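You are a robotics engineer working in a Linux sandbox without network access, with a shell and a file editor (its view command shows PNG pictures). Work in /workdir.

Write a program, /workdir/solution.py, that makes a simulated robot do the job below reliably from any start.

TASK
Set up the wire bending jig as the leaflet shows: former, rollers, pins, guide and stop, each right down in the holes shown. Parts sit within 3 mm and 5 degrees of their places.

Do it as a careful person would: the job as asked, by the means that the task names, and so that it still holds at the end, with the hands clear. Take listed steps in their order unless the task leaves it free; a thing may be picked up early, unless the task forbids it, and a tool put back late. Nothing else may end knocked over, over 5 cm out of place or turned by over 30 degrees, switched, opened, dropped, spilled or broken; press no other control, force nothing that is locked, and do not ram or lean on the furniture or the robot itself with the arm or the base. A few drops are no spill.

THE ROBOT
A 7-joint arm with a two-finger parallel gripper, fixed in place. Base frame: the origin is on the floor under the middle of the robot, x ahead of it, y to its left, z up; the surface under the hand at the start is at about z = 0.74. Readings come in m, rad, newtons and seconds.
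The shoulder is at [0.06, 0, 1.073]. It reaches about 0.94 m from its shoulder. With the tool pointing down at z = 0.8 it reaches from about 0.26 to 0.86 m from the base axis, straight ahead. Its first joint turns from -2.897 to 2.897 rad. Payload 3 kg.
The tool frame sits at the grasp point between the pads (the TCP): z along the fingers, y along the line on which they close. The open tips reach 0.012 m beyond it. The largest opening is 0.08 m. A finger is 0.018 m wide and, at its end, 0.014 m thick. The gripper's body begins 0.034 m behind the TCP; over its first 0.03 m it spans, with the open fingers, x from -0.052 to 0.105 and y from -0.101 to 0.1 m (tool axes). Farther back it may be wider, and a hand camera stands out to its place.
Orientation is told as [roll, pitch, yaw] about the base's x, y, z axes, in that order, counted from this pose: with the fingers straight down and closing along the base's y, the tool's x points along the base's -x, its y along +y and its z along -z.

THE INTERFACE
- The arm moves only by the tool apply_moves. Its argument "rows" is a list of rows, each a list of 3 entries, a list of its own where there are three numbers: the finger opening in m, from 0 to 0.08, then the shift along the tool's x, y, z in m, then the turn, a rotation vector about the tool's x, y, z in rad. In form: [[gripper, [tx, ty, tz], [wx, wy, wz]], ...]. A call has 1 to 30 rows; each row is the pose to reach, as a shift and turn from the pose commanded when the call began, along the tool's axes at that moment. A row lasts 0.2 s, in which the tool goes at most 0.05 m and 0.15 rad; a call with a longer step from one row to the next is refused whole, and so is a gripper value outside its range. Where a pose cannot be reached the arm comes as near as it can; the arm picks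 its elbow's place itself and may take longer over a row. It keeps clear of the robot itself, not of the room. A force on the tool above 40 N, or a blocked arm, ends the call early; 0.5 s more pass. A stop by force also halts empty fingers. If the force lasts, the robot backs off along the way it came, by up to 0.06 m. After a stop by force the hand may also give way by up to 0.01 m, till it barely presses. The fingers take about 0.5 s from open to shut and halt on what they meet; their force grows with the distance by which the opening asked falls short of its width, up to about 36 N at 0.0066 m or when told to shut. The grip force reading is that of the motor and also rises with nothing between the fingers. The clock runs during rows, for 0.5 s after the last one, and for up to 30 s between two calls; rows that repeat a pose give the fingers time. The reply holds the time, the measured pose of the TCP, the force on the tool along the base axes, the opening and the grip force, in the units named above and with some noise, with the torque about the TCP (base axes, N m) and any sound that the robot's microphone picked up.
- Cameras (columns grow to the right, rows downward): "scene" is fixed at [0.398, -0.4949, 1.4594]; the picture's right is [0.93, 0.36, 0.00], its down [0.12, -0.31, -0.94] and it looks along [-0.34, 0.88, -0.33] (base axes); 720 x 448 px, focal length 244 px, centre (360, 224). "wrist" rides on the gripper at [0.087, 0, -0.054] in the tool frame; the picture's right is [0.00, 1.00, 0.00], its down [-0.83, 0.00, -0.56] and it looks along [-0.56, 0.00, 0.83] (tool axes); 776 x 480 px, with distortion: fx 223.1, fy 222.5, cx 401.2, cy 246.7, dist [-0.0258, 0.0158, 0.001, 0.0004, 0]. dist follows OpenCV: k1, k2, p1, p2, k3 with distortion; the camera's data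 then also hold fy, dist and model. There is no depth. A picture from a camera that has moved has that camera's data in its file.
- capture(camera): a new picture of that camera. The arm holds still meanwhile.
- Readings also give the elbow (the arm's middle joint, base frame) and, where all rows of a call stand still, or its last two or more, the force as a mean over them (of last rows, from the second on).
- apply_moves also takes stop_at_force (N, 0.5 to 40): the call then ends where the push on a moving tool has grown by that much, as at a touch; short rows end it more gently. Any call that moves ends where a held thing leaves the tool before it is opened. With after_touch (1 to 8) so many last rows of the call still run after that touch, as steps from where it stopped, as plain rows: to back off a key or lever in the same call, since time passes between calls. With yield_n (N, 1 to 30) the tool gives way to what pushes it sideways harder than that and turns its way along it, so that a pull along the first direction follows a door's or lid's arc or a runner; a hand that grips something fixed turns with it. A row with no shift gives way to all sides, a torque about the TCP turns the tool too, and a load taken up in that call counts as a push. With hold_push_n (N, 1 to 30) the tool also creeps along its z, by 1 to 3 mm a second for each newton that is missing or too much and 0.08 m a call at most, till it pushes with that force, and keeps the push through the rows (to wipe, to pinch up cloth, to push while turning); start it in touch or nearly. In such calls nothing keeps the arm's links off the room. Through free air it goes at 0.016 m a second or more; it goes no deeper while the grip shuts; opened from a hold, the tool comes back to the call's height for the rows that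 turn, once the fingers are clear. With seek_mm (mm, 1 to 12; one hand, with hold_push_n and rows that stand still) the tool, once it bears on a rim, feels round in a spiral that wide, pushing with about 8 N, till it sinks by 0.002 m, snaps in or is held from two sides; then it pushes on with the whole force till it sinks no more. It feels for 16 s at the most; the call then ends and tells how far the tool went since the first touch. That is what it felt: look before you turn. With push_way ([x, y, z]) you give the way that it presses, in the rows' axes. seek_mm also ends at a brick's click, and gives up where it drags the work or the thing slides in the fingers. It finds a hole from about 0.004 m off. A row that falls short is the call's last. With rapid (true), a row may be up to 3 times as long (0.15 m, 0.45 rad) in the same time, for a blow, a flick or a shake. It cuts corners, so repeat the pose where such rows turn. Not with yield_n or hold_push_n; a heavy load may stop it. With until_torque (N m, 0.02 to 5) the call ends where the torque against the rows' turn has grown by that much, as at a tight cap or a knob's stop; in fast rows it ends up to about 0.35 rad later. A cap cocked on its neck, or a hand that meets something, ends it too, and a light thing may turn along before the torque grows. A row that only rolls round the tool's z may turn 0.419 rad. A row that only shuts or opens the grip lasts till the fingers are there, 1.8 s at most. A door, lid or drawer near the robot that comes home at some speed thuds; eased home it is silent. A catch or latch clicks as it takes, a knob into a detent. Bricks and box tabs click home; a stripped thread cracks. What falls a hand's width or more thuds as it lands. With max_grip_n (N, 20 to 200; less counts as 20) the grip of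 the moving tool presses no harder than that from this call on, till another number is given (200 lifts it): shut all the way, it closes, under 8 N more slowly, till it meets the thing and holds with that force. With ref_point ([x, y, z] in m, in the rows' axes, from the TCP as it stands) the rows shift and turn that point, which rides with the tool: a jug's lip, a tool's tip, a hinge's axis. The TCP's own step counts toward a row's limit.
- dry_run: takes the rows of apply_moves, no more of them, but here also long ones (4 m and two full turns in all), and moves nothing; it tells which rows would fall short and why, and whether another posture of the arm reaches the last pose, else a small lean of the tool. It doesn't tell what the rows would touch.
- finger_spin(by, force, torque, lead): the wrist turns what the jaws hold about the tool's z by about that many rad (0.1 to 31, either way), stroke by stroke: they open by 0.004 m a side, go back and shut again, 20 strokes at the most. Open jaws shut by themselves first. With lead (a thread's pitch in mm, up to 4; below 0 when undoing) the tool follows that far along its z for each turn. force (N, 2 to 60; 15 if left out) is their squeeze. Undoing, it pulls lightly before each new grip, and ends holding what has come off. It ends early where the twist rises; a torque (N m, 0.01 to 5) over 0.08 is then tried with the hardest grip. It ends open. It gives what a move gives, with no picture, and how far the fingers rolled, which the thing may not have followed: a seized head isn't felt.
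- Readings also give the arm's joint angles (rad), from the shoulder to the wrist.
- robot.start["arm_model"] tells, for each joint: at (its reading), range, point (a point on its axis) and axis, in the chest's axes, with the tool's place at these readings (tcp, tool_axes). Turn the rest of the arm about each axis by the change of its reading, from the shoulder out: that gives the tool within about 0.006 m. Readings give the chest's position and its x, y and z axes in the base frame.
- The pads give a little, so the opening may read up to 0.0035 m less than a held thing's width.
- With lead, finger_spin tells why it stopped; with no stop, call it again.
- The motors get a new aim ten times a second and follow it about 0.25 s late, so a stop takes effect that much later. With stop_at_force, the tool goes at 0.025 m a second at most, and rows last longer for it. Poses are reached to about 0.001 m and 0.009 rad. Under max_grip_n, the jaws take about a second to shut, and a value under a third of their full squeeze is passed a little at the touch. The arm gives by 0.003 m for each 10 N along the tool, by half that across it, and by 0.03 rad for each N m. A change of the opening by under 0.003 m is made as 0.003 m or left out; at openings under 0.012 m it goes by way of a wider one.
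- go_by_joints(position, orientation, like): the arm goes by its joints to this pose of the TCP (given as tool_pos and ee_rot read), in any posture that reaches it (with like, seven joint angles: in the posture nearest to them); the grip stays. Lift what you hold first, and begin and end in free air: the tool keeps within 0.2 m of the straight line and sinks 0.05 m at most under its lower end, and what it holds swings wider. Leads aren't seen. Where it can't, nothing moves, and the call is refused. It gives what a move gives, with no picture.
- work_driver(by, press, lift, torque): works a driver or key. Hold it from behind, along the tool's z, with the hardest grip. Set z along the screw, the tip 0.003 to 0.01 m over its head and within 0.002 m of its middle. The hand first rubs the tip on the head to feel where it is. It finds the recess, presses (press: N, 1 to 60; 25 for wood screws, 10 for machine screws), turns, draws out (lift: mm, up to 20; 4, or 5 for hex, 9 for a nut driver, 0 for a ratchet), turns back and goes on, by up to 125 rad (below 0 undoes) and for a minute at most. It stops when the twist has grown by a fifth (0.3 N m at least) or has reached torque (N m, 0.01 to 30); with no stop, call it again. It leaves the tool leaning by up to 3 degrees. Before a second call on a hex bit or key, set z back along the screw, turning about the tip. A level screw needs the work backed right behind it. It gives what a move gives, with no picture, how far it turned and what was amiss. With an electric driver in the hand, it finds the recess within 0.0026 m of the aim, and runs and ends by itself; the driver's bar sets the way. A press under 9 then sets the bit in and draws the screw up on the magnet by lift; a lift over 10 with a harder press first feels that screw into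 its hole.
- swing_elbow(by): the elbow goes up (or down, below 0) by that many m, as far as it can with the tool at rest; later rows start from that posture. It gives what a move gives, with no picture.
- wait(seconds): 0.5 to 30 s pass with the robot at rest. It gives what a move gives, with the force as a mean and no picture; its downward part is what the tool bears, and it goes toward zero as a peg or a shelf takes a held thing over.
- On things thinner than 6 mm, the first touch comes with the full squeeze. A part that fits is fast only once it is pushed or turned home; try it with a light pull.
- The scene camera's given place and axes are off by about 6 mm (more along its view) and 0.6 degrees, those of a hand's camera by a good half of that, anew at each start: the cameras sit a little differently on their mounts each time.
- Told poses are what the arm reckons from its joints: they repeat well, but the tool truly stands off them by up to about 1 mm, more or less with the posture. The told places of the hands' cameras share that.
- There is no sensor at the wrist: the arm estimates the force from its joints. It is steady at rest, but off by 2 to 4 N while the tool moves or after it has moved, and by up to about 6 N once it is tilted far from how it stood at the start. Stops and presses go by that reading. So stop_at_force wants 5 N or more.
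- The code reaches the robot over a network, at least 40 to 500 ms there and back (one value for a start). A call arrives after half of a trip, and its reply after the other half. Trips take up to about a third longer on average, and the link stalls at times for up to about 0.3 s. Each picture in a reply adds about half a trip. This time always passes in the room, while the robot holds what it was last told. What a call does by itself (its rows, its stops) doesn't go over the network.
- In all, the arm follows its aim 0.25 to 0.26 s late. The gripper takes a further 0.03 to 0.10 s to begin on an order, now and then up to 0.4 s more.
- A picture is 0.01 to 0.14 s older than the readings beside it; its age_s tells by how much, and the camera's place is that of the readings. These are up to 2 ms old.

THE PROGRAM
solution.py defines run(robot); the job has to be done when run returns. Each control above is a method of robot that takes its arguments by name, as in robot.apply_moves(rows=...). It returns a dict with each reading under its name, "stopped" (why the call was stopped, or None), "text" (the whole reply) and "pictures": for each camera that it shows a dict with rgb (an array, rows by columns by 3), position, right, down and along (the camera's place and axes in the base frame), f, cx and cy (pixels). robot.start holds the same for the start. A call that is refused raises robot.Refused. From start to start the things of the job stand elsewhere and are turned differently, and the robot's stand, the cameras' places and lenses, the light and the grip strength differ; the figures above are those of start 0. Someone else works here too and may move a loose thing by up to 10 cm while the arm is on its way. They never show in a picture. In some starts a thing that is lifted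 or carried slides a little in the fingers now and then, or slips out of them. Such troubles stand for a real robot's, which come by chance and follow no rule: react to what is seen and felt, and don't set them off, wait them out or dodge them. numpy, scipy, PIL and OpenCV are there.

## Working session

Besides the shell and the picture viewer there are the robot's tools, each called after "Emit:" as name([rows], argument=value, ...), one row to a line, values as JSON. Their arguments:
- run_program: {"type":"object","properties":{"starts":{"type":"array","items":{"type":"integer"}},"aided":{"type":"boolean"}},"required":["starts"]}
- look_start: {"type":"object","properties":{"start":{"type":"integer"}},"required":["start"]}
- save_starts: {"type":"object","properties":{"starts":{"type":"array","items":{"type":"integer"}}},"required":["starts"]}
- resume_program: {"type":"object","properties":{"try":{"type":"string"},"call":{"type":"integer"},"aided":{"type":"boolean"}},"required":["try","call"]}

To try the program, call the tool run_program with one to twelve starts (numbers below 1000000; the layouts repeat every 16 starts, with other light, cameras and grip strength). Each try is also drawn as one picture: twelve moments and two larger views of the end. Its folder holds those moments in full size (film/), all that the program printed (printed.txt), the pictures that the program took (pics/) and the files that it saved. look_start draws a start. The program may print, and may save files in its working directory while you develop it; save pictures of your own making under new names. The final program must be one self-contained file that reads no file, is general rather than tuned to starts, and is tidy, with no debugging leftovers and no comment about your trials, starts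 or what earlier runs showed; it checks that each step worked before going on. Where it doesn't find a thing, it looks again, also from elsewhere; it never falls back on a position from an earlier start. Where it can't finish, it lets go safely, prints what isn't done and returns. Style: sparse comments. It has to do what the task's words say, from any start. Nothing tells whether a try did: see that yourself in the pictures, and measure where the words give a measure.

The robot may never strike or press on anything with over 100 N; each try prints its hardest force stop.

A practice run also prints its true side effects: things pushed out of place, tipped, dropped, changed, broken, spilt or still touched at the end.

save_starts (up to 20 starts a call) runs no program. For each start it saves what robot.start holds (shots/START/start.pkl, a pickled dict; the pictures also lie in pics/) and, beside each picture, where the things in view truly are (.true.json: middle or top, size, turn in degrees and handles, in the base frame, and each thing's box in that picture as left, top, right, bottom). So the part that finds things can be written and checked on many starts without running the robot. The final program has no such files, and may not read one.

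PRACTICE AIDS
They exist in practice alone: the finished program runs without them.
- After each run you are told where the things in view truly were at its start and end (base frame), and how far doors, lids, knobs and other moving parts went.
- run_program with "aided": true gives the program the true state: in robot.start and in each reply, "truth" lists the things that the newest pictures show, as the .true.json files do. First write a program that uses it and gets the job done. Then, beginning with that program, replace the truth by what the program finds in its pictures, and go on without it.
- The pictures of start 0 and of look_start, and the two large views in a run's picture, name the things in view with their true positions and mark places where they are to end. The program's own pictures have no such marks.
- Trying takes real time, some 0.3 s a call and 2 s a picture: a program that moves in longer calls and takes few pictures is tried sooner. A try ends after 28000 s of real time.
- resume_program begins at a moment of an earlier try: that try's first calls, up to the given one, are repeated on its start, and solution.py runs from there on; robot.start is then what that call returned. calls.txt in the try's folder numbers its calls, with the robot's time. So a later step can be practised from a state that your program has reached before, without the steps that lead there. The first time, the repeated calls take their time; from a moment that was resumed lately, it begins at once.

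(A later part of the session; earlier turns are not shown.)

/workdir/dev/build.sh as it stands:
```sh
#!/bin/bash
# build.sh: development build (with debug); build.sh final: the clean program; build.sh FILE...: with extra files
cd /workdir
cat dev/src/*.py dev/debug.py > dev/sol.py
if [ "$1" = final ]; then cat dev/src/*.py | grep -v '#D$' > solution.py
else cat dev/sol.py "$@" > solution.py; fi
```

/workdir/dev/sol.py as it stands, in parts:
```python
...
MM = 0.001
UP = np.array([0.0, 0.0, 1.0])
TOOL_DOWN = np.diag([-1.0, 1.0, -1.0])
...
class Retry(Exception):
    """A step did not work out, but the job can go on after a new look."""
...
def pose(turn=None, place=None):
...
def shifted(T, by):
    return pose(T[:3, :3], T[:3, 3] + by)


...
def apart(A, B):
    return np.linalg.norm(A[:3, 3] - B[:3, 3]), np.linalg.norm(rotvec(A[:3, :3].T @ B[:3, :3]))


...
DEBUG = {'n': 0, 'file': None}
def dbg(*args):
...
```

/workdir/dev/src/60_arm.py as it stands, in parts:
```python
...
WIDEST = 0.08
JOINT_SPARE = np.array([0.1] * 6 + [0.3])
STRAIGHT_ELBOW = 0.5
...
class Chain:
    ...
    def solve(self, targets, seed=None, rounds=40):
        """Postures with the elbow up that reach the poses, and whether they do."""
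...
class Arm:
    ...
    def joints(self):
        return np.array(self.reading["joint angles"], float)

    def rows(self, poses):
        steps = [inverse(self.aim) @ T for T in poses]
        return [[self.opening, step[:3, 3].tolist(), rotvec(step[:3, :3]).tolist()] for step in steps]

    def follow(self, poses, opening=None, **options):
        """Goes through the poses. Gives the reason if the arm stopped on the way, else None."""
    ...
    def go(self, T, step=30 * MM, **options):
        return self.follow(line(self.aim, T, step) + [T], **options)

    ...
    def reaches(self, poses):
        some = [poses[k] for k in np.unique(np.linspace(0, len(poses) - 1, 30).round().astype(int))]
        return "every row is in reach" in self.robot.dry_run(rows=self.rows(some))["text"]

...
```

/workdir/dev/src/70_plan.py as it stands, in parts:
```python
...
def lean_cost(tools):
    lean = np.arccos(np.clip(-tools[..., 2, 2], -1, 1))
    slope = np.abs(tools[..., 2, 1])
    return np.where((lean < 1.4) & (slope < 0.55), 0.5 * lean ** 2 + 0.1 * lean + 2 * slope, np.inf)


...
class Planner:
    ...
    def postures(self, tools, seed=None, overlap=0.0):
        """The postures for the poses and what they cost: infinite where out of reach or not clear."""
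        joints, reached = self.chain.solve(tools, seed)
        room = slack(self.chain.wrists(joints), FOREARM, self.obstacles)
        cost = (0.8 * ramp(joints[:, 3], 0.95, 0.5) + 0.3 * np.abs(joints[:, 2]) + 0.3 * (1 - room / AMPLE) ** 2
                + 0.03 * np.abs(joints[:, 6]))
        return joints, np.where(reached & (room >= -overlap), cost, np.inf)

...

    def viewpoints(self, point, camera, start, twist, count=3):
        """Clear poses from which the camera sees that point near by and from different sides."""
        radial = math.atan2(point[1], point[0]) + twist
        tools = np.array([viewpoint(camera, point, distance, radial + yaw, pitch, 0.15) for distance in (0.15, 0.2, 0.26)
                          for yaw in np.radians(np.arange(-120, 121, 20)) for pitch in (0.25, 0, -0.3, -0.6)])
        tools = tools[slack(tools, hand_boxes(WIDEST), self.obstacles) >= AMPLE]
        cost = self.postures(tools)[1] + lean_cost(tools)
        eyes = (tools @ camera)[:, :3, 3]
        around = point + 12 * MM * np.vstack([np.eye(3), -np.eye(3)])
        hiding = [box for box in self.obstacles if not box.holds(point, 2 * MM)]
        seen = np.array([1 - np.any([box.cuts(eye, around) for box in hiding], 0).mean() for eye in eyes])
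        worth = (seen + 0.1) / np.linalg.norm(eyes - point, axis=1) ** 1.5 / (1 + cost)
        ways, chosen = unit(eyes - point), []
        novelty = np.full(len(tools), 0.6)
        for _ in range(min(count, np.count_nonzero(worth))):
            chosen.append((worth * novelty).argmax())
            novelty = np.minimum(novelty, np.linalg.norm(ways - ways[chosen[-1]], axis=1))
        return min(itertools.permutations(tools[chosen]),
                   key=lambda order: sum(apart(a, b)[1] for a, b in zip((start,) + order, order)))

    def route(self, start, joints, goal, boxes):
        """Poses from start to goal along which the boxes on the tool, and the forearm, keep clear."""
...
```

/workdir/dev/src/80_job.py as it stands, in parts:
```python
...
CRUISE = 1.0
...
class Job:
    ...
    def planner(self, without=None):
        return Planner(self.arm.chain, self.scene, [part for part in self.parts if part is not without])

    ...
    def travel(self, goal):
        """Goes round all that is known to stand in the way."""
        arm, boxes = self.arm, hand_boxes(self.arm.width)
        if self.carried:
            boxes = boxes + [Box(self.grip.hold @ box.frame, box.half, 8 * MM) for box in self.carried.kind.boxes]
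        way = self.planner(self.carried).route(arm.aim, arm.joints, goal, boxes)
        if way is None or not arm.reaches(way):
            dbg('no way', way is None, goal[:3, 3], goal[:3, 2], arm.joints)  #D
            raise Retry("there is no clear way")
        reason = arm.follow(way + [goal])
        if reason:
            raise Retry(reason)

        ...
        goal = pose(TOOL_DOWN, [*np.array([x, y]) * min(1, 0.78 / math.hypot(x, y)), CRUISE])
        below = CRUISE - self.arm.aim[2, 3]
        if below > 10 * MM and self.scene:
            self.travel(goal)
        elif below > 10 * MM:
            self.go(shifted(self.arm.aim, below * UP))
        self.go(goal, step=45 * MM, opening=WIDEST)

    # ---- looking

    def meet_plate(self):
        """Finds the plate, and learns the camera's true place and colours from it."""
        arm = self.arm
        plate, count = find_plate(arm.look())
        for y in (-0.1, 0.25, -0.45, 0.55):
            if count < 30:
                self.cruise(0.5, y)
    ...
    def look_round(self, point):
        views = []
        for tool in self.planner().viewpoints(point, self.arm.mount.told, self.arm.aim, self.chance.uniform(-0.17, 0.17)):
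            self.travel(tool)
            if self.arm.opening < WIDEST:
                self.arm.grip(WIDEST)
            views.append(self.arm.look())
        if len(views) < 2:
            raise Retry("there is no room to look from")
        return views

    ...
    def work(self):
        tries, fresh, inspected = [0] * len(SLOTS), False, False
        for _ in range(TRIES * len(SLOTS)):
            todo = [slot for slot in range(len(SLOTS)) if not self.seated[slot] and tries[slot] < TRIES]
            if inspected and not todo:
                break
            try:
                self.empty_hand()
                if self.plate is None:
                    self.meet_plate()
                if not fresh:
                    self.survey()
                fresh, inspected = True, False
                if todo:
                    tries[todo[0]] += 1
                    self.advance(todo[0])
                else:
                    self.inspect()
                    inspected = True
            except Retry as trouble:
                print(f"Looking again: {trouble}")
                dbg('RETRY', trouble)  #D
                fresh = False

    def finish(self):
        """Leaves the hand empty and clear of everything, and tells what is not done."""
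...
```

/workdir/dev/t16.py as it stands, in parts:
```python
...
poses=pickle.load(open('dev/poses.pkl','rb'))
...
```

```bash
cd /workdir; cat dev/src/45_fit.py dev/src/50_scene.py
```

```text
# ---------------------------------------------------------------- fitting a part to pictures

def outlines(kind, T, view):
    """Each piece's outline in the picture as (piece, points, pixels), the farthest piece first."""
    eye = moved(inverse(T), view.frame[:3, 3])[2]
    out = []
    for piece in sorted(kind.pieces, key=lambda piece: -max(piece.bottom - eye, eye - piece.top, 0)):
        points = moved(T, piece.corners)
        uv = view.project(points)
        hull = cv2.convexHull(uv.astype(np.float32), returnPoints=False)[:, 0]
        out.append((piece, points[hull], uv[hull]))
    return out


def depth_inside(polygon, uv):
    normals = unit((np.roll(polygon, -1, 0) - polygon)[:, ::-1] * [1, -1])
    return ((normals * polygon).sum(1) - uv @ normals.T).min(-1)


def unhidden(view, points, blockers):
    seen = view.shows(points)
    eye = view.frame[:3, 3]
    for box in blockers:
        seen &= ~box.cuts(eye, points + 1.5 * MM * unit(eye - points), -0.3 * MM)
    return seen


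def contour(kind, T, view, blockers, spacing=2.0):
    """Points on the edge of the part's coloured area, their pixels and outward normals."""
    shapes = outlines(kind, T, view)
    found = []
    for k, (piece, points, uv) in enumerate(shapes):
        if piece.colour == "steel" or len(uv) < 3:
            continue
        edges = np.roll(uv, -1, 0) - uv
        lengths = np.linalg.norm(edges, axis=1) + 1e-9
        ends = np.cumsum(lengths)
        at = np.arange(spacing / 2, ends[-1], spacing)
        side = np.searchsorted(ends, at)
        share = (1 - (ends[side] - at) / lengths[side])[:, None]
        spots = points[side] + share * (np.roll(points, -1, 0) - points)[side]
        pixels = view.project(spots)
        normals = unit(edges[side, ::-1] * [1, -1])
        own = piece.colour == kind.colour
        keep = np.ones(len(spots), bool)
        for j, (other, _, polygon) in enumerate(shapes):
            if j == k or len(polygon) < 3:
                continue
            if own and (other.colour == kind.colour or j > k):
                keep &= depth_inside(polygon, pixels + 3 * normals) < -0.5
                keep &= depth_inside(polygon, pixels) < -0.5
            elif not own and other.colour == kind.colour:
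                keep &= (depth_inside(polygon, pixels + 3 * normals) > 1) & (j < k)
        found.append((spots[keep], pixels[keep], normals[keep] * (1 if own else -1)))
    if not found:
        return np.zeros((0, 3)), np.zeros((0, 2)), np.zeros((0, 2))
    spots, pixels, normals = (np.vstack(column) for column in zip(*found))
    keep = unhidden(view, spots, blockers)
    return spots[keep], pixels[keep], normals[keep]


def find_edges(kind, view, pixels, normals, reach):
    """How far along each normal the colour's edge truly lies (pixels), and how clear it is."""
    steps = np.arange(-2 * (reach + 4), 2 * (reach + 4) + 1) / 2
    lines = pixels[:, None] + normals[:, None] * steps[:, None]
    known = view.lookup(view.free, lines) > 0
    level = sample(view.colour(kind.colour), lines) / 255.0
    fall = -ndimage.correlate1d(level, np.sign(np.arange(-6, 7)) / 6, axis=1, mode="nearest")
    fall *= ndimage.minimum_filter1d(known, 9, axis=1) & (np.abs(steps) <= reach)
    best = (fall * (1 - 0.3 * (steps / reach) ** 2)).argmax(1)
    clear = ramp(fall[np.arange(len(best)), best], 0.25, 0.6)
    if reach > 3:
        return steps[best], clear
    slope = ndimage.gaussian_filter1d(sample(view.image, lines), 1.2, axis=1, order=1, mode="nearest")
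    slope = np.linalg.norm(slope, axis=-1)
    at = steps[best]
    for width in (1.5, 1.2):
        weight = slope ** 3 * np.exp(-0.5 * ((steps - at[:, None]) / width) ** 2) + 1e-9
        at = (weight * steps).sum(1) / weight.sum(1)
    return at, clear * ramp(np.abs(at - steps[best]), 2.5, 1.5)


def refine(kind, T, views, blockers, reaches=(8, 5, 3, 3), prior=None):
    """Moves the part until its outline lies on the pictures' edges.

    prior is (pose, weights): a pose to stay near and a 6 x 6 matrix that weighs its shift and turn.
    Gives the pose and the share of the outline that found its edge."""
    agree = 0.0
    for reach in reaches:
        centre = moved(T, kind.middle)
        rows, misses, weights = [], [], []
        for view in views:
            spots, pixels, normals = contour(kind, T, view, blockers)
            if len(spots):
                miss, clear = find_edges(kind, view, pixels, normals, reach)
                nudged = view.project(spots[:, None] + np.eye(3) * 1e-4) - pixels[:, None]
                pull = (nudged * normals[:, None]).sum(-1) / 1e-4
                rows.append(np.hstack([pull, np.cross(spots - centre, pull)]))
                misses.append(miss)
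                weights.append(clear)
        if not rows:
            return T, 0.0
        rows, misses, weights = np.vstack(rows), np.concatenate(misses), np.concatenate(weights)
        stiff, pulled = np.diag([1e5] * 3 + [30.0] * 3), np.zeros(6)
        if prior is not None:
            near = kind.nearest_alike(prior[0], T)
            gap = np.concatenate([moved(near, kind.middle) - centre, rotvec(near[:3, :3] @ T[:3, :3].T)])
            stiff, pulled = stiff + prior[1], prior[1] @ gap
        step = np.zeros(6)
        for scale in (reach, reach / 2, max(0.4, reach / 6), max(0.4, reach / 6)):
            trust = weights / (1 + ((misses - rows @ step) / scale) ** 2)
            step = np.linalg.solve((rows.T * trust) @ rows + stiff, (rows.T * trust) @ misses + pulled)
        turn = rot(step[3:])
        T = pose(turn @ T[:3, :3], centre + step[:3] + turn @ (T[:3, 3] - centre))
        agree = np.mean((weights > 0.3) & (np.abs(misses - rows @ step) < 1.0))
    return T, agree


def overlap(kind, T, view, blockers):
    """Pixel counts: foreseen in the part's colour, of those truly so, and of that colour just outside."""
    shapes = outlines(kind, T, view)
    corners = np.vstack([uv for _, _, uv in shapes])
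    low = np.maximum(corners.min(0) - 8, 0).astype(int)
    high = np.minimum(corners.max(0) + 9, view.rgb.shape[1::-1]).astype(int)
    if (high - low < 3).any():
        return np.zeros(3)
    window = np.s_[low[1]:high[1], low[0]:high[0]]
    own = np.zeros(high[::-1] - low[::-1], np.uint8)
    for piece, _, uv in shapes:
        cv2.fillConvexPoly(own, np.rint((uv - low) * 16).astype(np.int32), int(piece.colour == kind.colour), shift=4)
    known = view.free[window] > 0
    for other in KINDS:
        if other is not kind and {other, kind} != {FORMER, STOP}:
            known &= cv2.dilate(view.colour(other.colour)[window], disc(1)) < 160
    if blockers:
        points = moved(T, kind.skin)
        hidden = np.zeros_like(own)
        for u, v in view.project(points[~unhidden(view, points, blockers)]) - low:
            cv2.circle(hidden, (int(u), int(v)), 3, 1, -1)
    colour = view.colour(kind.colour)[window] / 255.0
    if blockers:
        known &= (hidden == 0) | (colour > 0.5)
    inside = known & (cv2.erode(own, disc(1)) > 0)
    outside = known & (cv2.dilate(own, disc(6)) > 0) & (cv2.dilate(own, disc(1)) == 0)
    return np.array([inside.sum(), colour[inside].sum(), colour[outside].sum()])


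def match(kind, T, views, blockers):
    """How well the part's foreseen area and the area of its colour agree, from 0 to 1."""
    foreseen, found, spilt = np.sum([overlap(kind, T, view, blockers) for view in views], 0)
    return found / (foreseen + spilt + 20)


def peg_evidence(kind, T, views, blockers):
    """Above 0 where something stands out at the pegs' places, below 0 where nothing does."""
    total = 0.0
    for view in views:
        bodies = [(piece, uv) for piece, _, uv in outlines(kind, T, view) if piece.colour != "steel" and len(uv) > 2]
        eye = view.frame[:3, 3]
        behind = moved(inverse(T), eye)[2] > 0
        for peg in kind.pegs:
            axis = moved(T, peg - np.outer([3, 5, 7, 9], UP) * MM)
            across = unit(np.cross(T[:3, 2], axis - eye))
            points = axis[:, None] + across[:, None] * np.array([-7, -6, -3, -1.5, 0, 1.5, 3, 6, 7])[:, None] * MM
            uv = view.project(points)
            seen = unhidden(view, points, blockers).all(1)
            for _, polygon in bodies if behind else []:
                seen &= (depth_inside(polygon, uv) < -1).all(1)
            colour = np.log(sample(view.image, uv) + 10)
            flanks = np.stack([colour[:, :2].mean(1), colour[:, -2:].mean(1)], 1)
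            change = colour[:, 2:-2, None] - flanks[:, None]
            shading = change.mean(-1, keepdims=True)
            contrast = (np.abs(shading[..., 0]) + 4 * np.abs(change - shading).max(-1)).min(-1).mean(-1)
            total += (np.minimum(contrast, 0.7) - 0.3)[seen].sum()
    return total / (4 * len(kind.pegs) * len(views))


def trial_turns(kind):
    if kind.symmetry == "round":
        heights = np.linspace(1, -1, 300)
        return np.array([rot_z(2.39996 * k) @ rot_y(math.acos(z)) for k, z in enumerate(heights)])
    return np.concatenate([Rotation.random(5000, random_state=0).as_matrix(),
                           [rot_z(math.radians(a)) @ rot_x(b * math.pi / 2) for a in range(0, 360, 10) for b in (0, 1)]])


def first_guesses(kind, centre, views, count):
    """Poses whose extent in sixteen directions of each picture fits the coloured patch at that place."""
    angles = np.arange(16) * math.pi / 8
    ways = np.column_stack([np.cos(angles), np.sin(angles)])
    pulls, extents = [], []
    for view in views:
        pixel = view.project(centre)
        slope = (view.project(centre + np.eye(3) * MM) - pixel) / MM
        size = np.linalg.norm(slope, 2)
        rows, columns = np.nonzero((view.colour(kind.colour) > 128) & (view.free > 0))
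        spots = np.column_stack([columns, rows])
        spots = spots[np.linalg.norm(spots - pixel, axis=1) < size * (kind.radius + 10 * MM)]
        if len(spots) < 12:
            continue
        patch = np.zeros(np.ptp(spots, axis=0) + 1, np.uint8)
        index = tuple((spots - spots.min(0)).T)
        patch[index] = 1
        groups = cv2.connectedComponents(cv2.dilate(patch, disc(2)))[1][index]
        closeness = np.exp(-(np.linalg.norm(spots - pixel, axis=1) / (0.6 * size * kind.radius)) ** 2)
        spots = spots[groups == np.bincount(groups, closeness).argmax()]
        reach = (spots - pixel) @ ways.T
        whole = view.lookup(view.free, spots[reach.argmax(0)] + 3 * ways) > 0
        pulls.append((ways @ slope.T)[whole] / size)
        extents.append((reach.max(0) + 0.5)[whole] / size)
    if not pulls:
        return []
    pulls, extents = np.vstack(pulls), np.concatenate(extents)
    turns = trial_turns(kind)
    corners = (kind.painted - kind.middle).astype(np.float32)
    gaps = np.vstack([extents - ((pulls @ some).astype(np.float32) @ corners.T).max(-1)
                      for some in np.array_split(turns, 20)])
    shifts = gaps @ pulls @ np.linalg.inv(pulls.T @ pulls + 0.02 * np.eye(3))
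    cost = np.abs(gaps - shifts @ pulls.T).mean(1)
    guesses = []
    for k in np.argsort(cost)[:400]:
        T = pose(turns[k], centre + shifts[k] - turns[k] @ kind.middle)
        if all(apart(kind.nearest_alike(T, other), other)[1] > 0.5 for other in guesses):
            guesses.append(T)
            if len(guesses) == count:
                break
    return guesses


def upended(kind, T):
    return T @ pose(None, kind.middle) @ pose(rot_x(math.pi)) @ pose(None, -kind.middle)


def locate(kind, centre, views, blockers, scene, hints=(), count=8):
    """The part's likeliest pose near that place, and how well the pictures and the floor bear it out."""
    def rate(T, agree):
        points = moved(T, kind.skin)
        gap = points[:, 2] - scene.floor(points)
        sunk = max(-gap[kind.skin[:, 2] >= 0].min(), scene.level - points[:, 2].min()) - 2.5 * MM
        afloat = gap.min() - 3 * MM
        buried = max([box.holds(points, -2 * MM).mean() for box in scene.leaflets] + [0])
        fit = match(kind, T, views, blockers) - 25 * max(sunk, afloat, 0) - 2 * buried - 0.8 * max(0.45 - agree, 0)
        return fit + 0.15 * peg_evidence(kind, T, views, blockers), fit, T

    rough = [refine(kind, T, views, blockers, (8, 5, 4))[0]
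             for T in list(hints) + first_guesses(kind, centre, views, count)]
    rough += [upended(kind, T) for T in rough if kind is not ROLLER]
    ranked = sorted((rate(T, 1) for T in rough), key=lambda entry: -entry[0])
    fine = [rate(*refine(kind, T, views, blockers, (4, 3, 3, 3))) for _, _, T in ranked[:3]]
    if not fine:
        return None, 0.0
    _, fit, T = max(fine, key=lambda entry: entry[0])
    return T, fit


# ---------------------------------------------------------------- the bench and what stands on it

RACK_SIZE = np.array([210, 90, 18]) * MM
TRAY_HEIGHT = 27 * MM
LEAFLET_LEAN = math.radians(30)
LEAFLET_LENGTH = 0.31
LEAFLET_WIDTH = 0.42
CELL = 3 * MM
WORK_AREA = [0.24, -0.9], [1.08, 0.9]


def shares(views, points, blockers=()):
    """For each material, the share of the views of a point that show it there, and how many views those are."""
    flat = points.reshape(-1, 3)
    counts = np.zeros((len(MATERIALS), len(flat)), np.float32)
    for view in views:
        eye = view.frame[:3, 3]
        steep = np.flatnonzero(np.hypot(*(flat - eye)[:, :2].T) < 2.5 * (eye[2] - flat[:, 2]))
        for box in blockers:
            steep = steep[~box.cuts(eye, flat[steep])]
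        counts[view.lookup(view.labels, view.project(flat[steep])), steep] += 1
    counts = counts.reshape((-1,) + points.shape[:-1])
    seen = counts[1:].sum(0)
    return dict(zip(MATERIALS, counts / np.maximum(seen, 1))), seen


def patches(mask, least_area, opening=0):
    mask = cv2.morphologyEx(mask.astype(np.uint8), cv2.MORPH_OPEN, disc(opening))
    count, labels, stats, _ = cv2.connectedComponentsWithStats(mask)
    return [labels == k for k in range(1, count) if stats[k, cv2.CC_STAT_AREA] * CELL ** 2 >= least_area]


def box_round(points, bottom, top, grow=0.0):
    middle, size, degrees = cv2.minAreaRect((points[:, :2] / MM).astype(np.float32))
    half = np.array(size) * MM / 2 + grow
    return box_between([*-half, bottom], [*half, top], pose(rot_z(math.radians(degrees)), [*np.array(middle) * MM, 0]))


def leaflets_on(grid, patch, level):
    """The slabs that leaflets fill, from the straight edges on which they stand toward the robot."""
    columns = np.flatnonzero(patch.any(0))
    edge = grid[patch.argmax(0)[columns], columns]
    while len(edge) * CELL > 0.1:
        pairs = edge[np.random.default_rng(0).integers(len(edge), size=(600, 2))]
        normals = unit(np.cross(pairs[:, 0] - pairs[:, 1], UP))
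        near = np.abs(np.einsum("nij,nj->ni", edge - pairs[:, :1], normals)) < 1.5 * CELL
        near &= np.abs(edge[:, 1] - pairs[:, :, 1].mean(1, keepdims=True)) < LEAFLET_WIDTH / 2 + 5 * CELL
        near &= np.abs(normals[:, :1]) > 0.8
        foot = edge[near[near.sum(1).argmax()]]
        if len(foot) * CELL < 0.1:
            return
        slope, offset = np.polyfit(foot[:, 1], foot[:, 0], 1)
        frame = pose(rot_z(-math.atan(slope)), [offset - CELL / 2, 0, level])
        along = moved(inverse(frame), foot)[:, 1]
        unseen = np.clip(LEAFLET_WIDTH - np.ptp(along), CELL, 8 * CELL)
        yield box_between([0, along.min() - unseen, 0], [0.17, along.max() + unseen, LEAFLET_LENGTH],
                          frame @ pose(rot_y(LEAFLET_LEAN)))
        edge = edge[(edge[:, 1] < foot[:, 1].min()) | (edge[:, 1] > foot[:, 1].max())]


class Scene:
    """What stands on the bench besides the parts, as boxes."""

    def __init__(self, plate, views):
        self.plate, self.views, self.level = plate, views, plate[2, 3] - PLATE_THICKNESS
        self.bench = box_between([0, -2, self.level - 0.5], [2, 2, self.level])
        self.grid = level_grid(*WORK_AREA, CELL, self.level + 3 * MM)
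        self.share, seen = shares(views, self.grid)
        self.bare = (self.share["bench"] > 0.6) & (seen >= 2)
        self.covered = (self.share["bench"] < 0.15) & (seen >= 2)
        far = self.grid[np.flatnonzero(self.bare.sum(1) > 10).max(), 0, 0]
        self.wall = box_between([far, -2, 0], [far + 1, 2, 2])
        self.blocks = [box_mm([-126, -76, -21], [126, 76, 0], 0, plate)] + self.racks()
        self.trays = [box_round(self.grid[patch], self.level, self.level + TRAY_HEIGHT, CELL)
                      for patch in patches(self.covered & (self.share["red"] > 0.8), 0.008, 9)]
        self.covered &= ~self.blocks[0].lies_under(self.grid, 25 * MM)
        self.leaflets = [slab for patch in patches(self.covered & (self.share["paper"] > 0.4), 0.008, 1)
                         for slab in leaflets_on(self.grid, patch, self.level)]
        self.blockers = self.blocks + self.leaflets
        for box in self.blockers + self.trays + [self.wall]:
            self.covered &= ~box.holds(self.grid, 12 * MM)
        self.things = []

    def racks(self):
        """Rack-sized boxes laid over the wooden patches so that they cover no bench."""
        tops = level_grid(*WORK_AREA, CELL, self.level + RACK_SIZE[2])
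        share, seen = shares(self.views, tops)
        worth = np.where(seen >= 3, share["wood"] - 5 * share["bench"], 0).astype(np.float32)
        face = level_grid(-RACK_SIZE / 2 + CELL / 2, RACK_SIZE / 2, CELL, 0).reshape(-1, 3)
        searches = [((0, math.pi / 2), level_grid([-0.07, -0.006], [0.071, 0.007], CELL, 0)),
                    (np.linspace(-0.04, 0.04, 9), level_grid([-0.003, -0.003], [0.0035, 0.0035], MM, 0))]

        def score(frame):
            return sample(worth, (moved(frame, face) - tops[0, 0])[:, 1::-1] / CELL).mean()

        found = []
        for patch in sorted(patches(worth > 0.5, 0.004, 2), key=np.sum, reverse=True):
            frame = box_round(tops[patch], self.level, self.level + RACK_SIZE[2]).frame
            for turns, slides in searches:
                frame = max((frame @ pose(rot_z(turn)) @ pose(None, slide)
                             for turn in turns for slide in slides.reshape(-1, 3)), key=score)
            if score(frame) > 0.4:
                found.append(Box(frame, RACK_SIZE / 2 + [MM, MM, 0]))
                worth[found[-1].lies_under(tops)] = -5
        return found

    def find_things(self, parts):
        """Boxes over all other footprints, as high as the views show no bare bench through them."""
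        left = self.covered.copy()
        for part in parts:
            away = np.linalg.norm(self.grid - part.centre, axis=-1) - part.kind.radius
            left &= (away > 15 * MM) & ((away > 70 * MM) | (self.share[part.kind.colour] < 0.2))
        heights = np.arange(0, 0.25, 5 * MM)
        open_bench = [cv2.erode((view.labels == MATERIALS.index("bench")).astype(np.uint8), disc(5))
                      for view in self.views]
        self.things = []
        for patch in patches(cv2.morphologyEx(left.astype(np.uint8), cv2.MORPH_CLOSE, disc(2)), 4e-4, 2):
            foot = self.grid[patch]
            if np.ptp(foot, axis=0).max() < 0.4:
                columns = foot[::max(1, len(foot) // 200), None] + heights[:, None] * UP
                through = sum(view.lookup(mask, view.project(columns)) for view, mask in zip(self.views, open_bench))
                height = np.percentile((np.cumsum(through > 0, 1) == 0).sum(1), 95) * 5 * MM
                self.things.append(box_round(foot, self.level, self.level + 1.5 * height + 15 * MM, 2 * CELL))

    def floor(self, points):
        heights = np.full(points.shape[:-1], self.level)
        for box in self.blocks:
            heights[box.lies_under(points)] = box.top
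        return heights


class Part:
    def __init__(self, kind, T, fit):
        self.kind, self.T, self.fit = kind, T, fit

    @property
    def centre(self):
        return moved(self.T, self.kind.middle)

    @property
    def boxes(self):
        return [box.placed(self.T) for box in self.kind.boxes]


def sightings(scene, views, kinds):
    """For each kind, the places where the views agree on its colour."""
    step = 4 * MM
    grid = level_grid(*WORK_AREA, step, scene.level)
    points = grid[:, :, None] + np.arange(6, 60, 8)[:, None] * MM * UP
    probe, _ = shares(views, points[::2, ::2, 1::2])
    tinted = (np.max([probe[kind.colour] for kind in kinds], (0, 3)) > 0.25).astype(np.uint8)
    tinted = cv2.dilate(cv2.resize(tinted, grid.shape[1::-1], interpolation=cv2.INTER_NEAREST), disc(3))
    points = points[tinted > 0].reshape(-1, 3)
    for box in scene.blockers:
        points = points[~box.holds(points, 3 * MM)]
    share, seen = shares(views, points, scene.blockers)
    empty = share["bench"] + share["wood"] + share["paper"]
    for kind in kinds:
        good = (share[kind.colour] > 0.5) & (empty < 0.25) & (share[kind.colour] * seen > 1.9)
        for tray in scene.trays if kind is STOP else []:
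            good &= ~tray.lies_under(points, 8 * MM)
        spots, weights = points[good], share[kind.colour][good] ** 4
        while len(spots):
            tree = cKDTree(spots)
            some = spots[::1 + len(spots) // 300]
            middle = some[np.argmax([weights[group].sum() for group in tree.query_ball_point(some, kind.radius)])]
            for _ in range(3):
                group = tree.query_ball_point(middle, kind.radius + step)
                middle = np.average(spots[group], 0, weights[group])
            if (spots[group, 2] - scene.floor(spots[group])).min() < 24 * MM:
                yield kind, middle
            rest = np.linalg.norm(spots - middle, axis=1) > kind.radius + 2 * step
            spots, weights = spots[rest], weights[rest]


def stands_alone(kind, centre, views):
    """Whether the colour ends round that place, as it does not on a larger thing."""
    ring = np.column_stack([circle(1.3 * kind.radius + 3 * MM), np.zeros(32)])
    return np.mean([view.lookup(view.colour(kind.colour), view.project(centre + ring @ view.frame[:3, :3].T))
                    for view in views]) < 0.25 * 255


def find_parts(scene, views, kinds=KINDS):
    """All that may be a part, the likeliest first."""
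    found = []
    for kind, centre in sightings(scene, views, kinds):
        near = best_views(views, centre, scene.blockers)
        if len(near) >= 2 and stands_alone(kind, centre, near):
            T, fit = locate(kind, centre, near, scene.blockers, scene, count=4)
            if fit > 0.6:
                found.append(Part(kind, T, fit))
    parts = []
    for part in sorted(found, key=lambda part: -part.fit):
        if all(np.linalg.norm(part.centre - other.centre) > (part.kind.radius if other.kind is part.kind else 10 * MM)
               for other in parts):
            parts.append(part)
    return parts


def best_views(views, point, blockers, count=4):
    """Near views of that point from sides that differ."""
    around = point + 12 * MM * np.vstack([np.eye(3), -np.eye(3)])
    left = [view for view in views if view.shows(around).all() and unhidden(view, around, blockers).mean() > 0.6]
    chosen = []
    while left and len(chosen) < count:
        def worth(view):
            way = view.frame[:3, 3] - point
            novelty = min([np.linalg.norm(unit(way) - unit(other.frame[:3, 3] - point)) for other in chosen] + [0.6])
            return (novelty + 0.05) / np.linalg.norm(way) ** 1.5
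        chosen.append(max(left, key=worth))
        left.remove(chosen[-1])
    return chosen
```

```bash
cd /workdir; cat dev/data.py dev/t16.py dev/x1.py dev/sn.py; cat runs/013_start23/debug.txt | head -60; ls runs/013_start23
```

```text
import sys,time,pickle,glob; sys.path.insert(0,'/workdir/dev')
from sol import *
np.set_printoptions(precision=4,suppress=True,linewidth=170)
def tool_of(o): return pose(Rotation.from_euler('xyz',o['ee_rot']).as_matrix()@TOOL_DOWN,o['tool_pos'])
import os
def load(s,cal=True):
    D=pickle.load(open(glob.glob(f'/workdir/runs/00[678]_start{s}/log.pkl')[0],'rb')); L=D['log']
    Ts=[inverse(tool_of(l['o']))@camera_frame(l['c']) for l in L]
    told=pose(Rotation.from_matrix([T[:3,:3] for T in Ts]).mean().as_matrix(),np.mean([T[:3,3] for T in Ts],0))
    m=Mount(told); D['mount']=m
    D['views']={}
    for l in L: D['views'].setdefault(l['tag'],[]).append(View(l['c'],m,0.08))
    f=f'/workdir/dev/cache_{s}.pkl'
    if cal:
        if os.path.exists(f): P,e=pickle.load(open(f,'rb')); m.settle(e)
        else:
            P,n=find_plate(D['views']['cal'][0]); P=calibrate(D['views']['cal'],P,m,0.05); pickle.dump((P,m.error),open(f,'wb'))
        D['plate']=P; learn_colours(D['views']['cal'],P,m)
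    return D

COL=dict(orange=(0,128,255),brass=(0,230,230),green=(0,200,0),blue=(255,80,0),red=(0,0,255),wood=(40,60,120),bench=(120,150,170),paper=(255,255,255))
def labelimg(v):
    o=np.zeros(v.rgb.shape,np.float32)
    for k,c in COL.items(): o+=v.colour(k)[...,None]/255*np.array(c)
    o[v.free==0]*=0.3
    return o.clip(0,255).astype(np.uint8)
def grid(ims,cols):
    ims=list(ims)
    h=max(i.shape[0] for i in ims); w=max(i.shape[1] for i in ims)
    ims=[cv2.copyMakeBorder(np.ascontiguousarray(i),0,h-i.shape[0],0,w-i.shape[1],0) for i in ims]
    while len(ims)%cols: ims.append(ims[0]*0)
    return np.vstack([np.hstack(ims[i:i+cols]) for i in range(0,len(ims),cols)])
KN={'bow former':FORMER,'brass roller':ROLLER,'bending pin':PIN,'wire guide':GUIDE,'stop block':STOP}
def overlay(kind,T,v,S=4,half=48,blockers=()):
    c=v.project(moved(T,kind.middle)); lo=np.rint(c-half).astype(int)
    M=np.float32([[S,0,-lo[0]*S],[0,S,-lo[1]*S]])
    im=cv2.warpAffine(v.rgb[...,::-1],M,(2*half*S,2*half*S),flags=cv2.INTER_CUBIC)
    im=(255*(im/255.)**0.7).astype(np.uint8)
    for piece,_,uv in outlines(kind,T,v):
        cv2.polylines(im,[np.rint((uv-lo)*S*16).astype(np.int32)],True,(255,255,255) if piece.colour!='steel' else (255,255,0),1,cv2.LINE_AA,4)
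    return im
def bbox_centre(kind,T): return moved(T,(kind.corners.min(0)+kind.corners.max(0))/2)
from data import *
poses=pickle.load(open('dev/poses.pkl','rb'))
def lean(T): return '%2.0f(%+.0f)'%(np.degrees(math.acos(-T[2,2].clip(-1,1))),np.degrees(math.atan2(-T[1,2],-T[0,2])))
for s in map(int,sys.argv[1:]):
    D=load(s); vs=D['views']['survey']+D['views']['cal']; sc=Scene(D['plate'],vs); ch=Chain(D['start'])
    parts=[Part(KN[t['name']],poses[s,k],1) for k,t in enumerate(D['parts'])]
    if s==31: parts[0].T=pose(None,np.array(D['parts'][0]['centre'])-[0,0,0.0085])
    sc.find_things(parts); done=[]; print('==',s)
    for kind in KINDS:
        for place in kind.places:
            p=[p for p in parts if p.kind is kind and p not in done][0]; seat=D['plate']@place
            pl=Planner(ch,sc,[q for q in parts if q is not p]); o=[]
            for n in range(4):
                t0=time.time(); W=pl.transfers(kind,pl.picks(kind,p.T),seat)
                if not W: W=pl.transfers(kind,pl.askew_picks(kind,p.T),seat); o.append('ASKEW')
                if not W: o.append('NONE'); break
                w=W[0]; Tn=p.T if kind.symmetry!='round' else None
                direct=np.linalg.norm(w.goal[:3,3]-seat[:3,3])<1e-4
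                o.append('t%.0f c%.2f w%.0f+%.0f lean%s -> %s %.1fs'%(np.degrees(tilt_of(p.T)),w.cost,w.pick.handle.width,w.pick.opening*1000-w.pick.handle.width,lean(w.pick.tool)+' room%.1f askew%.0f'%(1000*slack(w.pick.tool,hand_boxes(w.pick.opening),pl.obstacles)[0],np.degrees(apart(kind.nearest_alike(p.T,w.pick.tool@w.pick.hold),w.pick.tool@w.pick.hold)[1])),'seat' if direct else ('hole%s'%np.round(moved(inverse(D['plate']),w.goal[:3,3])[:2]*1000) if w.seats else 'bench%s'%np.round(w.goal[:2,3],2)),time.time()-t0))
                p.T=w.goal
                if direct: break
            done.append(p)
            if len(o)>1 or 'NONE' in o or w.cost>0.9: print('  ',kind.name,' | '.join(o))

_follow = Arm.follow
def follow(self, poses, opening=None, **o):
    r = _follow(self, poses, opening, **o); dbg('   J', self.joints, self.tool[:3,3], 'mine', self.chain.solve(self.tool)[0][0]); return r
Arm.follow = follow
def reaches(self, poses):
    some = [poses[k] for k in np.unique(np.linspace(0, len(poses) - 1, 30).round().astype(int))]
    t = self.robot.dry_run(rows=self.rows(some))["text"]
    if "every row is in reach" not in t:
        dbg(t, self.chain.solve(poses[-1])); 
        r=self.robot.swing_elbow(by=0.3); dbg(r['text'])
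        dbg(self.robot.dry_run(rows=self.rows(some))["text"])
        raise SystemExit
    return True
Arm.reaches = reaches
Job.finish = lambda self: None
_run = run
def run(robot):
    try: _run(robot)
    except SystemExit: pass
import sys,glob,cv2,numpy as np
d=sys.argv[1]; fs=sorted(glob.glob(d+'/snap_*.jpg'))
if len(sys.argv)>2:
    want=set()
    for a in sys.argv[2:]:
        if a[0].isdigit():
            lo,_,hi=a.partition('-'); want|={f for f in fs if int(lo)<=int(f.split('snap_')[1][:3])<=int(hi or lo)}
        else: want|={f for f in fs if a in f.split('/')[-1]}
    fs=sorted(want)
T=[]
for f in fs:
    im=cv2.imread(f); T+=[im[:,k:k+384] for k in range(0,im.shape[1],384)]
cols=4 if len(T)<=12 else 6
if cols==6: T=[cv2.resize(t,(270,270),interpolation=cv2.INTER_AREA) for t in T]
while len(T)%cols: T.append(T[0]*0)
cv2.imwrite('/workdir/v/a.png',np.vstack([np.hstack(T[i:i+cols]) for i in range(0,len(T),cols)]))
   4.2    J [ 0.677 -0.305 -0.892  2.478 -0.309  0.885  0.007] [ 0.499 -0.101  1.   ] mine [-0.215 -0.192 -0.01   2.486 -0.003  0.85  -0.224]
   6.7    J [ 0.777  0.22  -0.873  2.075  0.208  0.935 -0.211] [ 0.629 -0.037  1.   ] mine [-0.061  0.143 -0.002  2.08  -0.002  0.921 -0.064]
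  10.4    J [ 0.803  0.555 -0.969  2.086  0.634  0.829  0.953] [ 0.631 -0.074  0.898] mine [-0.128  0.322 -0.002  2.122  0.003  0.7    1.371]
  14.6    J [ 0.606  0.312 -0.634  2.299  0.504  0.375 -0.433] [ 0.63  -0.037  0.903] mine [-0.08   0.246  0.016  2.32   0.037  0.326 -0.099]
  18.7    J [ 0.412  0.339 -0.414  2.138  0.209  0.703 -1.641] [0.631 0.001 0.898] mine [ 0.003  0.31   0.     2.141 -0.     0.691 -1.497]
  22.8    J [ 0.391  0.869 -0.611  1.405  0.426  1.372 -0.288] [ 0.71  -0.037  0.867] mine [-0.049  0.762 -0.005  1.42  -0.011  1.31  -0.05 ]
  22.8 plate [624.714 -37.601 762.372] [-1.122 -1.989 -4.437  1.159 -2.163  3.59 ]
  25.8    J [ 0.529  0.588 -0.607  2.079  0.562  0.642 -0.466] [ 0.637 -0.05   0.824] mine [-0.087  0.482  0.     2.107  0.005  0.555 -0.093]
  27.7    J [ 0.492  0.681 -0.557  2.051  0.644  0.592 -0.518] [ 0.637 -0.051  0.784] mine [-0.088  0.574  0.001  2.085  0.005  0.485 -0.094]
  31.3    J [ 0.476  0.705 -0.534  2.042  0.658  0.571 -0.525] [ 0.637 -0.05   0.772] mine [-0.085  0.603 -0.001  2.079  0.001  0.462 -0.089]
  32.8    J [ 0.545  0.571 -0.627  2.084  0.548  0.654 -0.454] [ 0.637 -0.05   0.834] mine [-0.085  0.46  -0.002  2.11   0.001  0.573 -0.089]
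  32.8 plate [624.705 -37.598 760.01 ] [-1.125 -3.28  -2.507  1.109 -2.126  3.558]
  35.7    J [ 0.717  0.25  -0.843  2.039  0.229  0.949 -0.246] [ 0.637 -0.051  1.   ] mine [-0.085  0.168 -0.002  2.044  0.     0.931 -0.088]
  37.8    J [ 0.447 -0.564 -0.817  2.66  -0.503  0.955  0.021] [ 0.42  -0.137  1.   ] mine [-0.343 -0.399 -0.021  2.686 -0.015  0.856 -0.353]
  40.5    J [ 0.806 -0.394 -0.387  2.651 -0.192  0.869  0.572] [0.42  0.163 1.   ] mine [ 0.402 -0.368  0.023  2.656  0.011  0.856  0.416]
  43.0    J [ 0.991  0.082 -0.14   2.159  0.016  0.902  0.843] [0.42  0.412 1.   ] mine [ 0.831  0.08   0.023  2.162 -0.001  0.902  0.854]
  45.7    J [ 1.14   0.73  -0.101  1.175  0.072  1.243  1.04 ] [0.418 0.659 1.   ] mine [ 1.063  0.727  0.016  1.176 -0.009  1.24   1.077]
  47.9    J [ 0.934  0.682 -0.131  1.257  0.089  1.21   0.801] [0.551 0.552 1.   ] mine [ 0.834  0.679  0.013  1.257 -0.007  1.207  0.848]
  49.8    J [ 0.801  0.66  -0.152  1.295  0.101  1.196  0.644] [0.624 0.469 1.001] mine [ 0.684  0.656  0.012  1.295 -0.005  1.192  0.696]
  52.1    J [ 0.653  0.524 -0.23   1.529  0.129  1.107  0.393] [0.68  0.312 1.   ] mine [ 0.459  0.513  0.009  1.53  -0.004  1.101  0.469]
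  54.6    J [ 0.456  0.328 -0.304  1.833  0.117  1.     0.105] [0.68  0.112 1.   ] mine [ 0.176  0.313  0.004  1.835 -0.001  0.995  0.18 ]
  57.1    J [ 0.182  0.36  -0.445  1.81   0.18   1.014 -0.333] [ 0.68  -0.138  1.   ] mine [-0.215  0.328 -0.004  1.814  0.003  1.003 -0.22 ]
  57.1 survey [('stop', [0.733, 0.52, 0.767], 2, 0.95), ('former', [0.684, 0.41, 0.765], 2, 0.93), ('roller', [0.659, 0.341, 0.768], 21, 0.91), ('roller', [0.7, 0.286, 0.774], 2, 0.91), ('pin', [0.602, 0.23, 0.77], 1, 0.85), ('pin', [0.408, 0.361, 0.77], 2, 0.85), ('guide', [0.622, 0.478, 0.768], 10, 0.82)]
  74.0    J [ 0.782  0.909 -0.319  1.314  0.305  0.963  1.564] [0.693 0.39  0.844] mine [ 0.548  0.881  0.007  1.32  -0.009  0.941  1.717]
  83.8    J [ 0.557  0.716 -0.002  1.911 -0.175 -0.089  0.148] [0.661 0.395 0.843] mine [ 0.584  0.714 -0.001  1.917  0.012 -0.093 -0.016]
  92.5    J [-0.229  1.049  0.853  1.613 -0.227  0.559 -1.206] [0.686 0.383 0.843] mine [ 0.171  0.823  0.37   1.594  0.534  0.613 -1.653]
  92.5 examine former fit 0.93 (array([684.103, 406.149, 758.288]), 'tilt 0.8')
  92.5 PLAN former picks cost 0.04 (0, 24, 12.6, None, 21.6, 0) z [ 0.    -0.014 -1.   ] goal [0.625 0.025 0.76 ] True z [ 0.  0. -1.]
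  98.0    J [-0.229  1.049  0.853  1.613 -0.227  0.559 -1.206] [0.686 0.383 0.843] mine [ 0.171  0.824  0.369  1.593  0.534  0.615 -1.652]
 105.0    J [ 0.391  0.948  0.271  1.279 -0.284  0.96   0.201] [0.684 0.407 0.826] mine [ 0.58   0.927  0.002  1.284 -0.018  0.941  0.074]
 105.0 last look agree 0.60 fit 0.95 [-0.219 -0.487 -0.575]
 108.7    J [ 0.4    1.019  0.255  1.258 -0.293  0.908  0.202] [0.684 0.406 0.785] mine [ 0.579  0.998  0.     1.265 -0.018  0.888  0.071]
 109.9    J [ 0.4    1.021  0.255  1.258 -0.293  0.908  0.202] [0.684 0.406 0.784] mine [ 0.58   1.     0.     1.264 -0.018  0.887  0.071]
 111.6    J [ 0.398  1.021  0.257  1.258 -0.293  0.908  0.201] [0.684 0.406 0.784] mine [ 0.577  1.     0.002  1.264 -0.015  0.887  0.069]
 111.6 closed None width 21.2/21.6 32.1 [1.8, 1.4, 1.8] [ 0.128  0.037 -0.464]
 113.8    J [ 0.393  0.955  0.265  1.285 -0.283  0.948  0.197] [0.684 0.406 0.82 ] mine [ 0.578  0.932  0.001  1.291 -0.019  0.927  0.072]
 113.8 RETRY stopped in row 8: the held thing left the tool; the commanded pose is now the measured one
 115.5    J [ 0.387  0.906  0.272  1.292 -0.272  0.99   0.194] [0.684 0.407 0.85 ] mine [ 0.579  0.883  0.002  1.297 -0.019  0.972  0.073]
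 125.9    J [-0.211 -0.415 -0.155  2.69  -0.084  0.866 -0.297] [ 0.417 -0.136  1.001] mine [-0.343 -0.412 -0.021  2.692 -0.014  0.863 -0.351]
 127.0    J [-0.209 -0.4   -0.155  2.679 -0.082  0.862 -0.298] [ 0.421 -0.137  1.   ] mine [-0.342 -0.395 -0.02   2.681 -0.015  0.859 -0.349]
 129.7    J [ 0.124 -0.375  0.304  2.649  0.143  0.86   0.316] [0.421 0.163 0.999] mine [ 0.402 -0.359  0.023  2.651  0.008  0.855  0.42 ]
 132.3    J [ 0.269  0.105  0.592  2.154 -0.075  0.904  0.904] [0.422 0.413 0.999] mine [ 0.829  0.088  0.022  2.156 -0.002  0.901  0.854]
 134.8    J [ 0.735  0.806  0.538  1.148 -0.394  1.288  1.244] [0.421 0.659 0.998] mine [ 1.06   0.739  0.015  1.16  -0.011  1.247  1.077]
 137.1    J [ 0.508  0.74   0.503  1.243 -0.349  1.244  1.012] [0.551 0.552 1.   ] mine [ 0.835  0.682  0.013  1.251 -0.009  1.211  0.852]
 139.0    J [ 0.344  0.716  0.508  1.286 -0.344  1.229  0.864] [0.623 0.469 1.001] mine [ 0.685  0.655  0.012  1.295 -0.005  1.195  0.699]
 141.1    J [ 0.087  0.559  0.476  1.525 -0.271  1.126  0.621] [0.679 0.312 1.   ] mine [ 0.459  0.51   0.009  1.531 -0.003  1.104  0.47 ]
 144.2    J [-0.23   0.34   0.45   1.836 -0.173  1.007  0.293] [0.679 0.113 1.001] mine [ 0.177  0.309  0.003  1.839 -0.003  0.998  0.184]
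 146.7    J [-0.536  0.337  0.349  1.822 -0.134  1.009 -0.131] [ 0.677 -0.138  1.002] mine [-0.215  0.318 -0.005  1.824  0.001  1.004 -0.218]
 146.7 survey [('stop', [0.733, 0.52, 0.767], 2, 0.95), ('former', [0.685, 0.409, 0.765], 1, 0.93), ('roller', [0.7, 0.286, 0.774], 1, 0.9), ('roller', [0.659, 0.34, 0.769], 21, 0.88), ('pin', [0.408, 0.361, 0.77], 2, 0.86), ('pin', [0.603, 0.23, 0.77], 1, 0.85), ('guide', [0.621, 0.479, 0.768], 2, 0.83)]
 162.3    J [ 0.414  0.88   0.19   1.335 -0.185  0.942  1.932] [0.691 0.388 0.845] mine [ 0.651  0.873 -0.134  1.34   0.126  0.935  1.777]
 173.1    J [ 0.457  0.724  0.031  1.803 -1.012  0.037  1.019] [0.661 0.396 0.843] mine [ 0.729  0.719 -0.163  1.908 -0.078 -0.066  0.261]
 183.6    J [-0.363  1.176  1.007  1.655 -0.651  0.522 -0.824] [0.683 0.381 0.844] mine [ 0.151  0.799  0.405  1.667  0.536  0.49  -1.55 ]
 183.6 examine former fit 0.93 (array([684.703, 405.214, 758.223]), 'tilt 0.3')
 183.6 PLAN former picks cost 0.03 (0, 24, 12.6, None, 21.6, 0) z [-0.    -0.006 -1.   ] goal [0.625 0.025 0.76 ] True z [ 0.  0. -1.]
 188.9    J [-0.361  1.176  1.007  1.656 -0.651  0.522 -0.822] [0.683 0.381 0.844] mine [ 0.151  0.799  0.405  1.667  0.536  0.49  -1.55 ]
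 194.9    J [ 0.188  1.021  0.569  1.274 -0.583  1.012  0.293] [0.684 0.406 0.825] mine [ 0.575  0.922  0.004  1.298 -0.015  0.926  0.031]
 194.9 last look agree 0.64 fit 0.95 [-0.152 -0.567 -0.409]
 198.6    J [ 0.188  1.098  0.569  1.25  -0.632  0.972  0.309] [0.684 0.404 0.784] mine [ 0.575  0.993  0.002  1.279 -0.014  0.874  0.03 ]
 199.7    J [ 0.192  1.1    0.569  1.243 -0.63   0.977  0.307] [0.685 0.405 0.786] mine [ 0.575  0.996  0.002  1.269 -0.014  0.88   0.03 ]
 201.5    J [ 0.19   1.1    0.569  1.243 -0.63   0.976  0.307] [0.685 0.405 0.786] mine [ 0.574  0.996  0.003  1.27  -0.012  0.88   0.029]
calls.txt
debug.txt
film
film.png
pics
printed.txt
snap_001_examine.jpg
snap_001_examine.pkl
snap_002_last.jpg
snap_002_last.pkl
snap_003_examine.jpg
snap_003_examine.pkl
snap_004_last.jpg
snap_004_last.pkl
snap_005_hand.jpg
snap_005_hand.pkl
snap_006_hand.jpg
snap_006_hand.pkl
snap_007_sits.jpg
snap_007_sits.pkl
solution.py
```

```bash
cd /workdir; python - <<'E'
import re
p='dev/src/60_arm.py'; s=open(p).read()
s=s.replace("JOINT_SPARE = np.array([0.1] * 6 + [0.3])","JOINT_SPARE = np.array([0.1] * 6 + [0.4])")
s=s.replace('''    def reaches(self, poses):
        some = [poses[k] for k in np.unique(np.linspace(0, len(poses) - 1, 30).round().astype(int))]
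        return "every row is in reach" in self.robot.dry_run(rows=self.rows(some))["text"]
''','''    def raise_elbow(self):
        """The elbow drifts sideways as the tool moves, and the plans count on its being up."""
        if abs(self.joints[2]) > 0.25:
            self.reading = self.robot.swing_elbow(by=0.3)
            dbg('   elbow', self.joints, self.reading['stopped'], apart(self.aim, self.tool))  #D

    def untangle(self, T):
        """Goes to T by the joints, into the posture that the plans count on."""
        angles = Rotation.from_matrix(T[:3, :3] @ TOOL_DOWN).as_euler("xyz")
        self.reading = self.robot.go_by_joints(position=T[:3, 3].tolist(), orientation=angles.tolist(),
                                               like=self.chain.solve(T)[0][0].tolist())
        self.aim = self.tool
''')
open(p,'w').write(s)
p='dev/src/80_job.py'; s=open(p).read()
old=s[s.index("        way = self.planner(self.carried).route("):s.index("    # ---- looking")]
new='''        arm.raise_elbow()
        way = self.planner(self.carried).route(arm.aim, arm.joints, goal, boxes)
        if way is None:
            dbg('no way', goal[:3, 3], goal[:3, 2], arm.joints)  #D
            raise Retry("there is no clear way")
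        for stretch in np.array_split(way + [goal], math.ceil(len(way) / 20)):
            reason = arm.follow(stretch)
            if reason:
                dbg('short', goal[:3, 3], goal[:3, 2], arm.joints)  #D
                raise Retry(reason)
            arm.raise_elbow()

    def cruise(self, x, y):
        """Goes to a spot high over the bench, with the hand down and open."""
        arm, goal = self.arm, pose(TOOL_DOWN, [*np.array([x, y]) * min(1, 0.78 / math.hypot(x, y)), CRUISE])
        below = CRUISE - arm.aim[2, 3]
        if below > 10 * MM and self.scene:
            self.travel(goal)
        elif below > 10 * MM:
            self.go(shifted(arm.aim, below * UP))
        self.go(goal, step=45 * MM, opening=WIDEST)
        arm.raise_elbow()

'''
s=s.replace(old,new)
s=s.replace('''                print(f"Looking again: {trouble}")\n''','''                print(f"Looking again: {str(trouble)[:70]}")\n''')
open(p,'w').write(s)
p='dev/src/70_plan.py'; s=open(p).read()
s=s.replace('''    def viewpoints(self, point, camera, start, twist, count=3):''','''    def viewpoints(self, point, camera, joints, twist, count=3):''')
s=s.replace('''        cost = self.postures(tools)[1] + lean_cost(tools)
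''','''        postures, cost = self.postures(tools)
        cost += lean_cost(tools)
''')
s=s.replace('''        return min(itertools.permutations(tools[chosen]),
                   key=lambda order: sum(apart(a, b)[1] for a, b in zip((start,) + order, order)))
''','''        return tools[list(min(itertools.permutations(chosen),
                              key=lambda order: np.abs(np.diff([joints, *postures[list(order)]], axis=0)).sum()))]
''')
open(p,'w').write(s)
p='dev/src/80_job.py'; s=open(p).read()
s=s.replace("self.arm.mount.told, self.arm.aim, self.chance","self.arm.mount.told, self.arm.joints, self.chance")
s=s.replace("                dbg('RETRY', trouble)  #D\n","                dbg('RETRY', trouble)  #D\n                DEBUG['retries'] = DEBUG.get('retries', 0) + 1  #D\n                if DEBUG['retries'] > 7: return  #D\n")
open(p,'w').write(s)
E
bash dev/build.sh; time python dev/t16.py 16 19 24 25 30
```

```text
== 16
   former ASKEW | t1 c1.62 w22+30 lean37(-174) room7.7 askew1 -> seat 4.9s
   roller t93 c2.40 w31+12 lean 3(-0) room0.8 askew0 -> bench[0.44 0.14] 9.2s | t72 c0.66 w16+12 lean42(+30) room9.3 askew0 -> seat 0.3s
== 19
   roller t92 c2.36 w31+12 lean 2(-0) room3.0 askew0 -> bench[0.4  0.34] 8.9s | t72 c0.71 w16+12 lean42(+60) room9.3 askew0 -> seat 0.3s
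   stop ASKEW | NONE
== 24
   stop ASKEW | NONE
== 25
   stop ASKEW | NONE
== 30
   roller t92 c2.33 w31+12 lean 9(-96) room1.9 askew0 -> bench[0.44 0.31] 15.3s | t72 c0.70 w16+12 lean42(+30) room9.3 askew0 -> seat 0.3s
real	1m58.037s
user	2m0.908s
sys	0m0.670s
```

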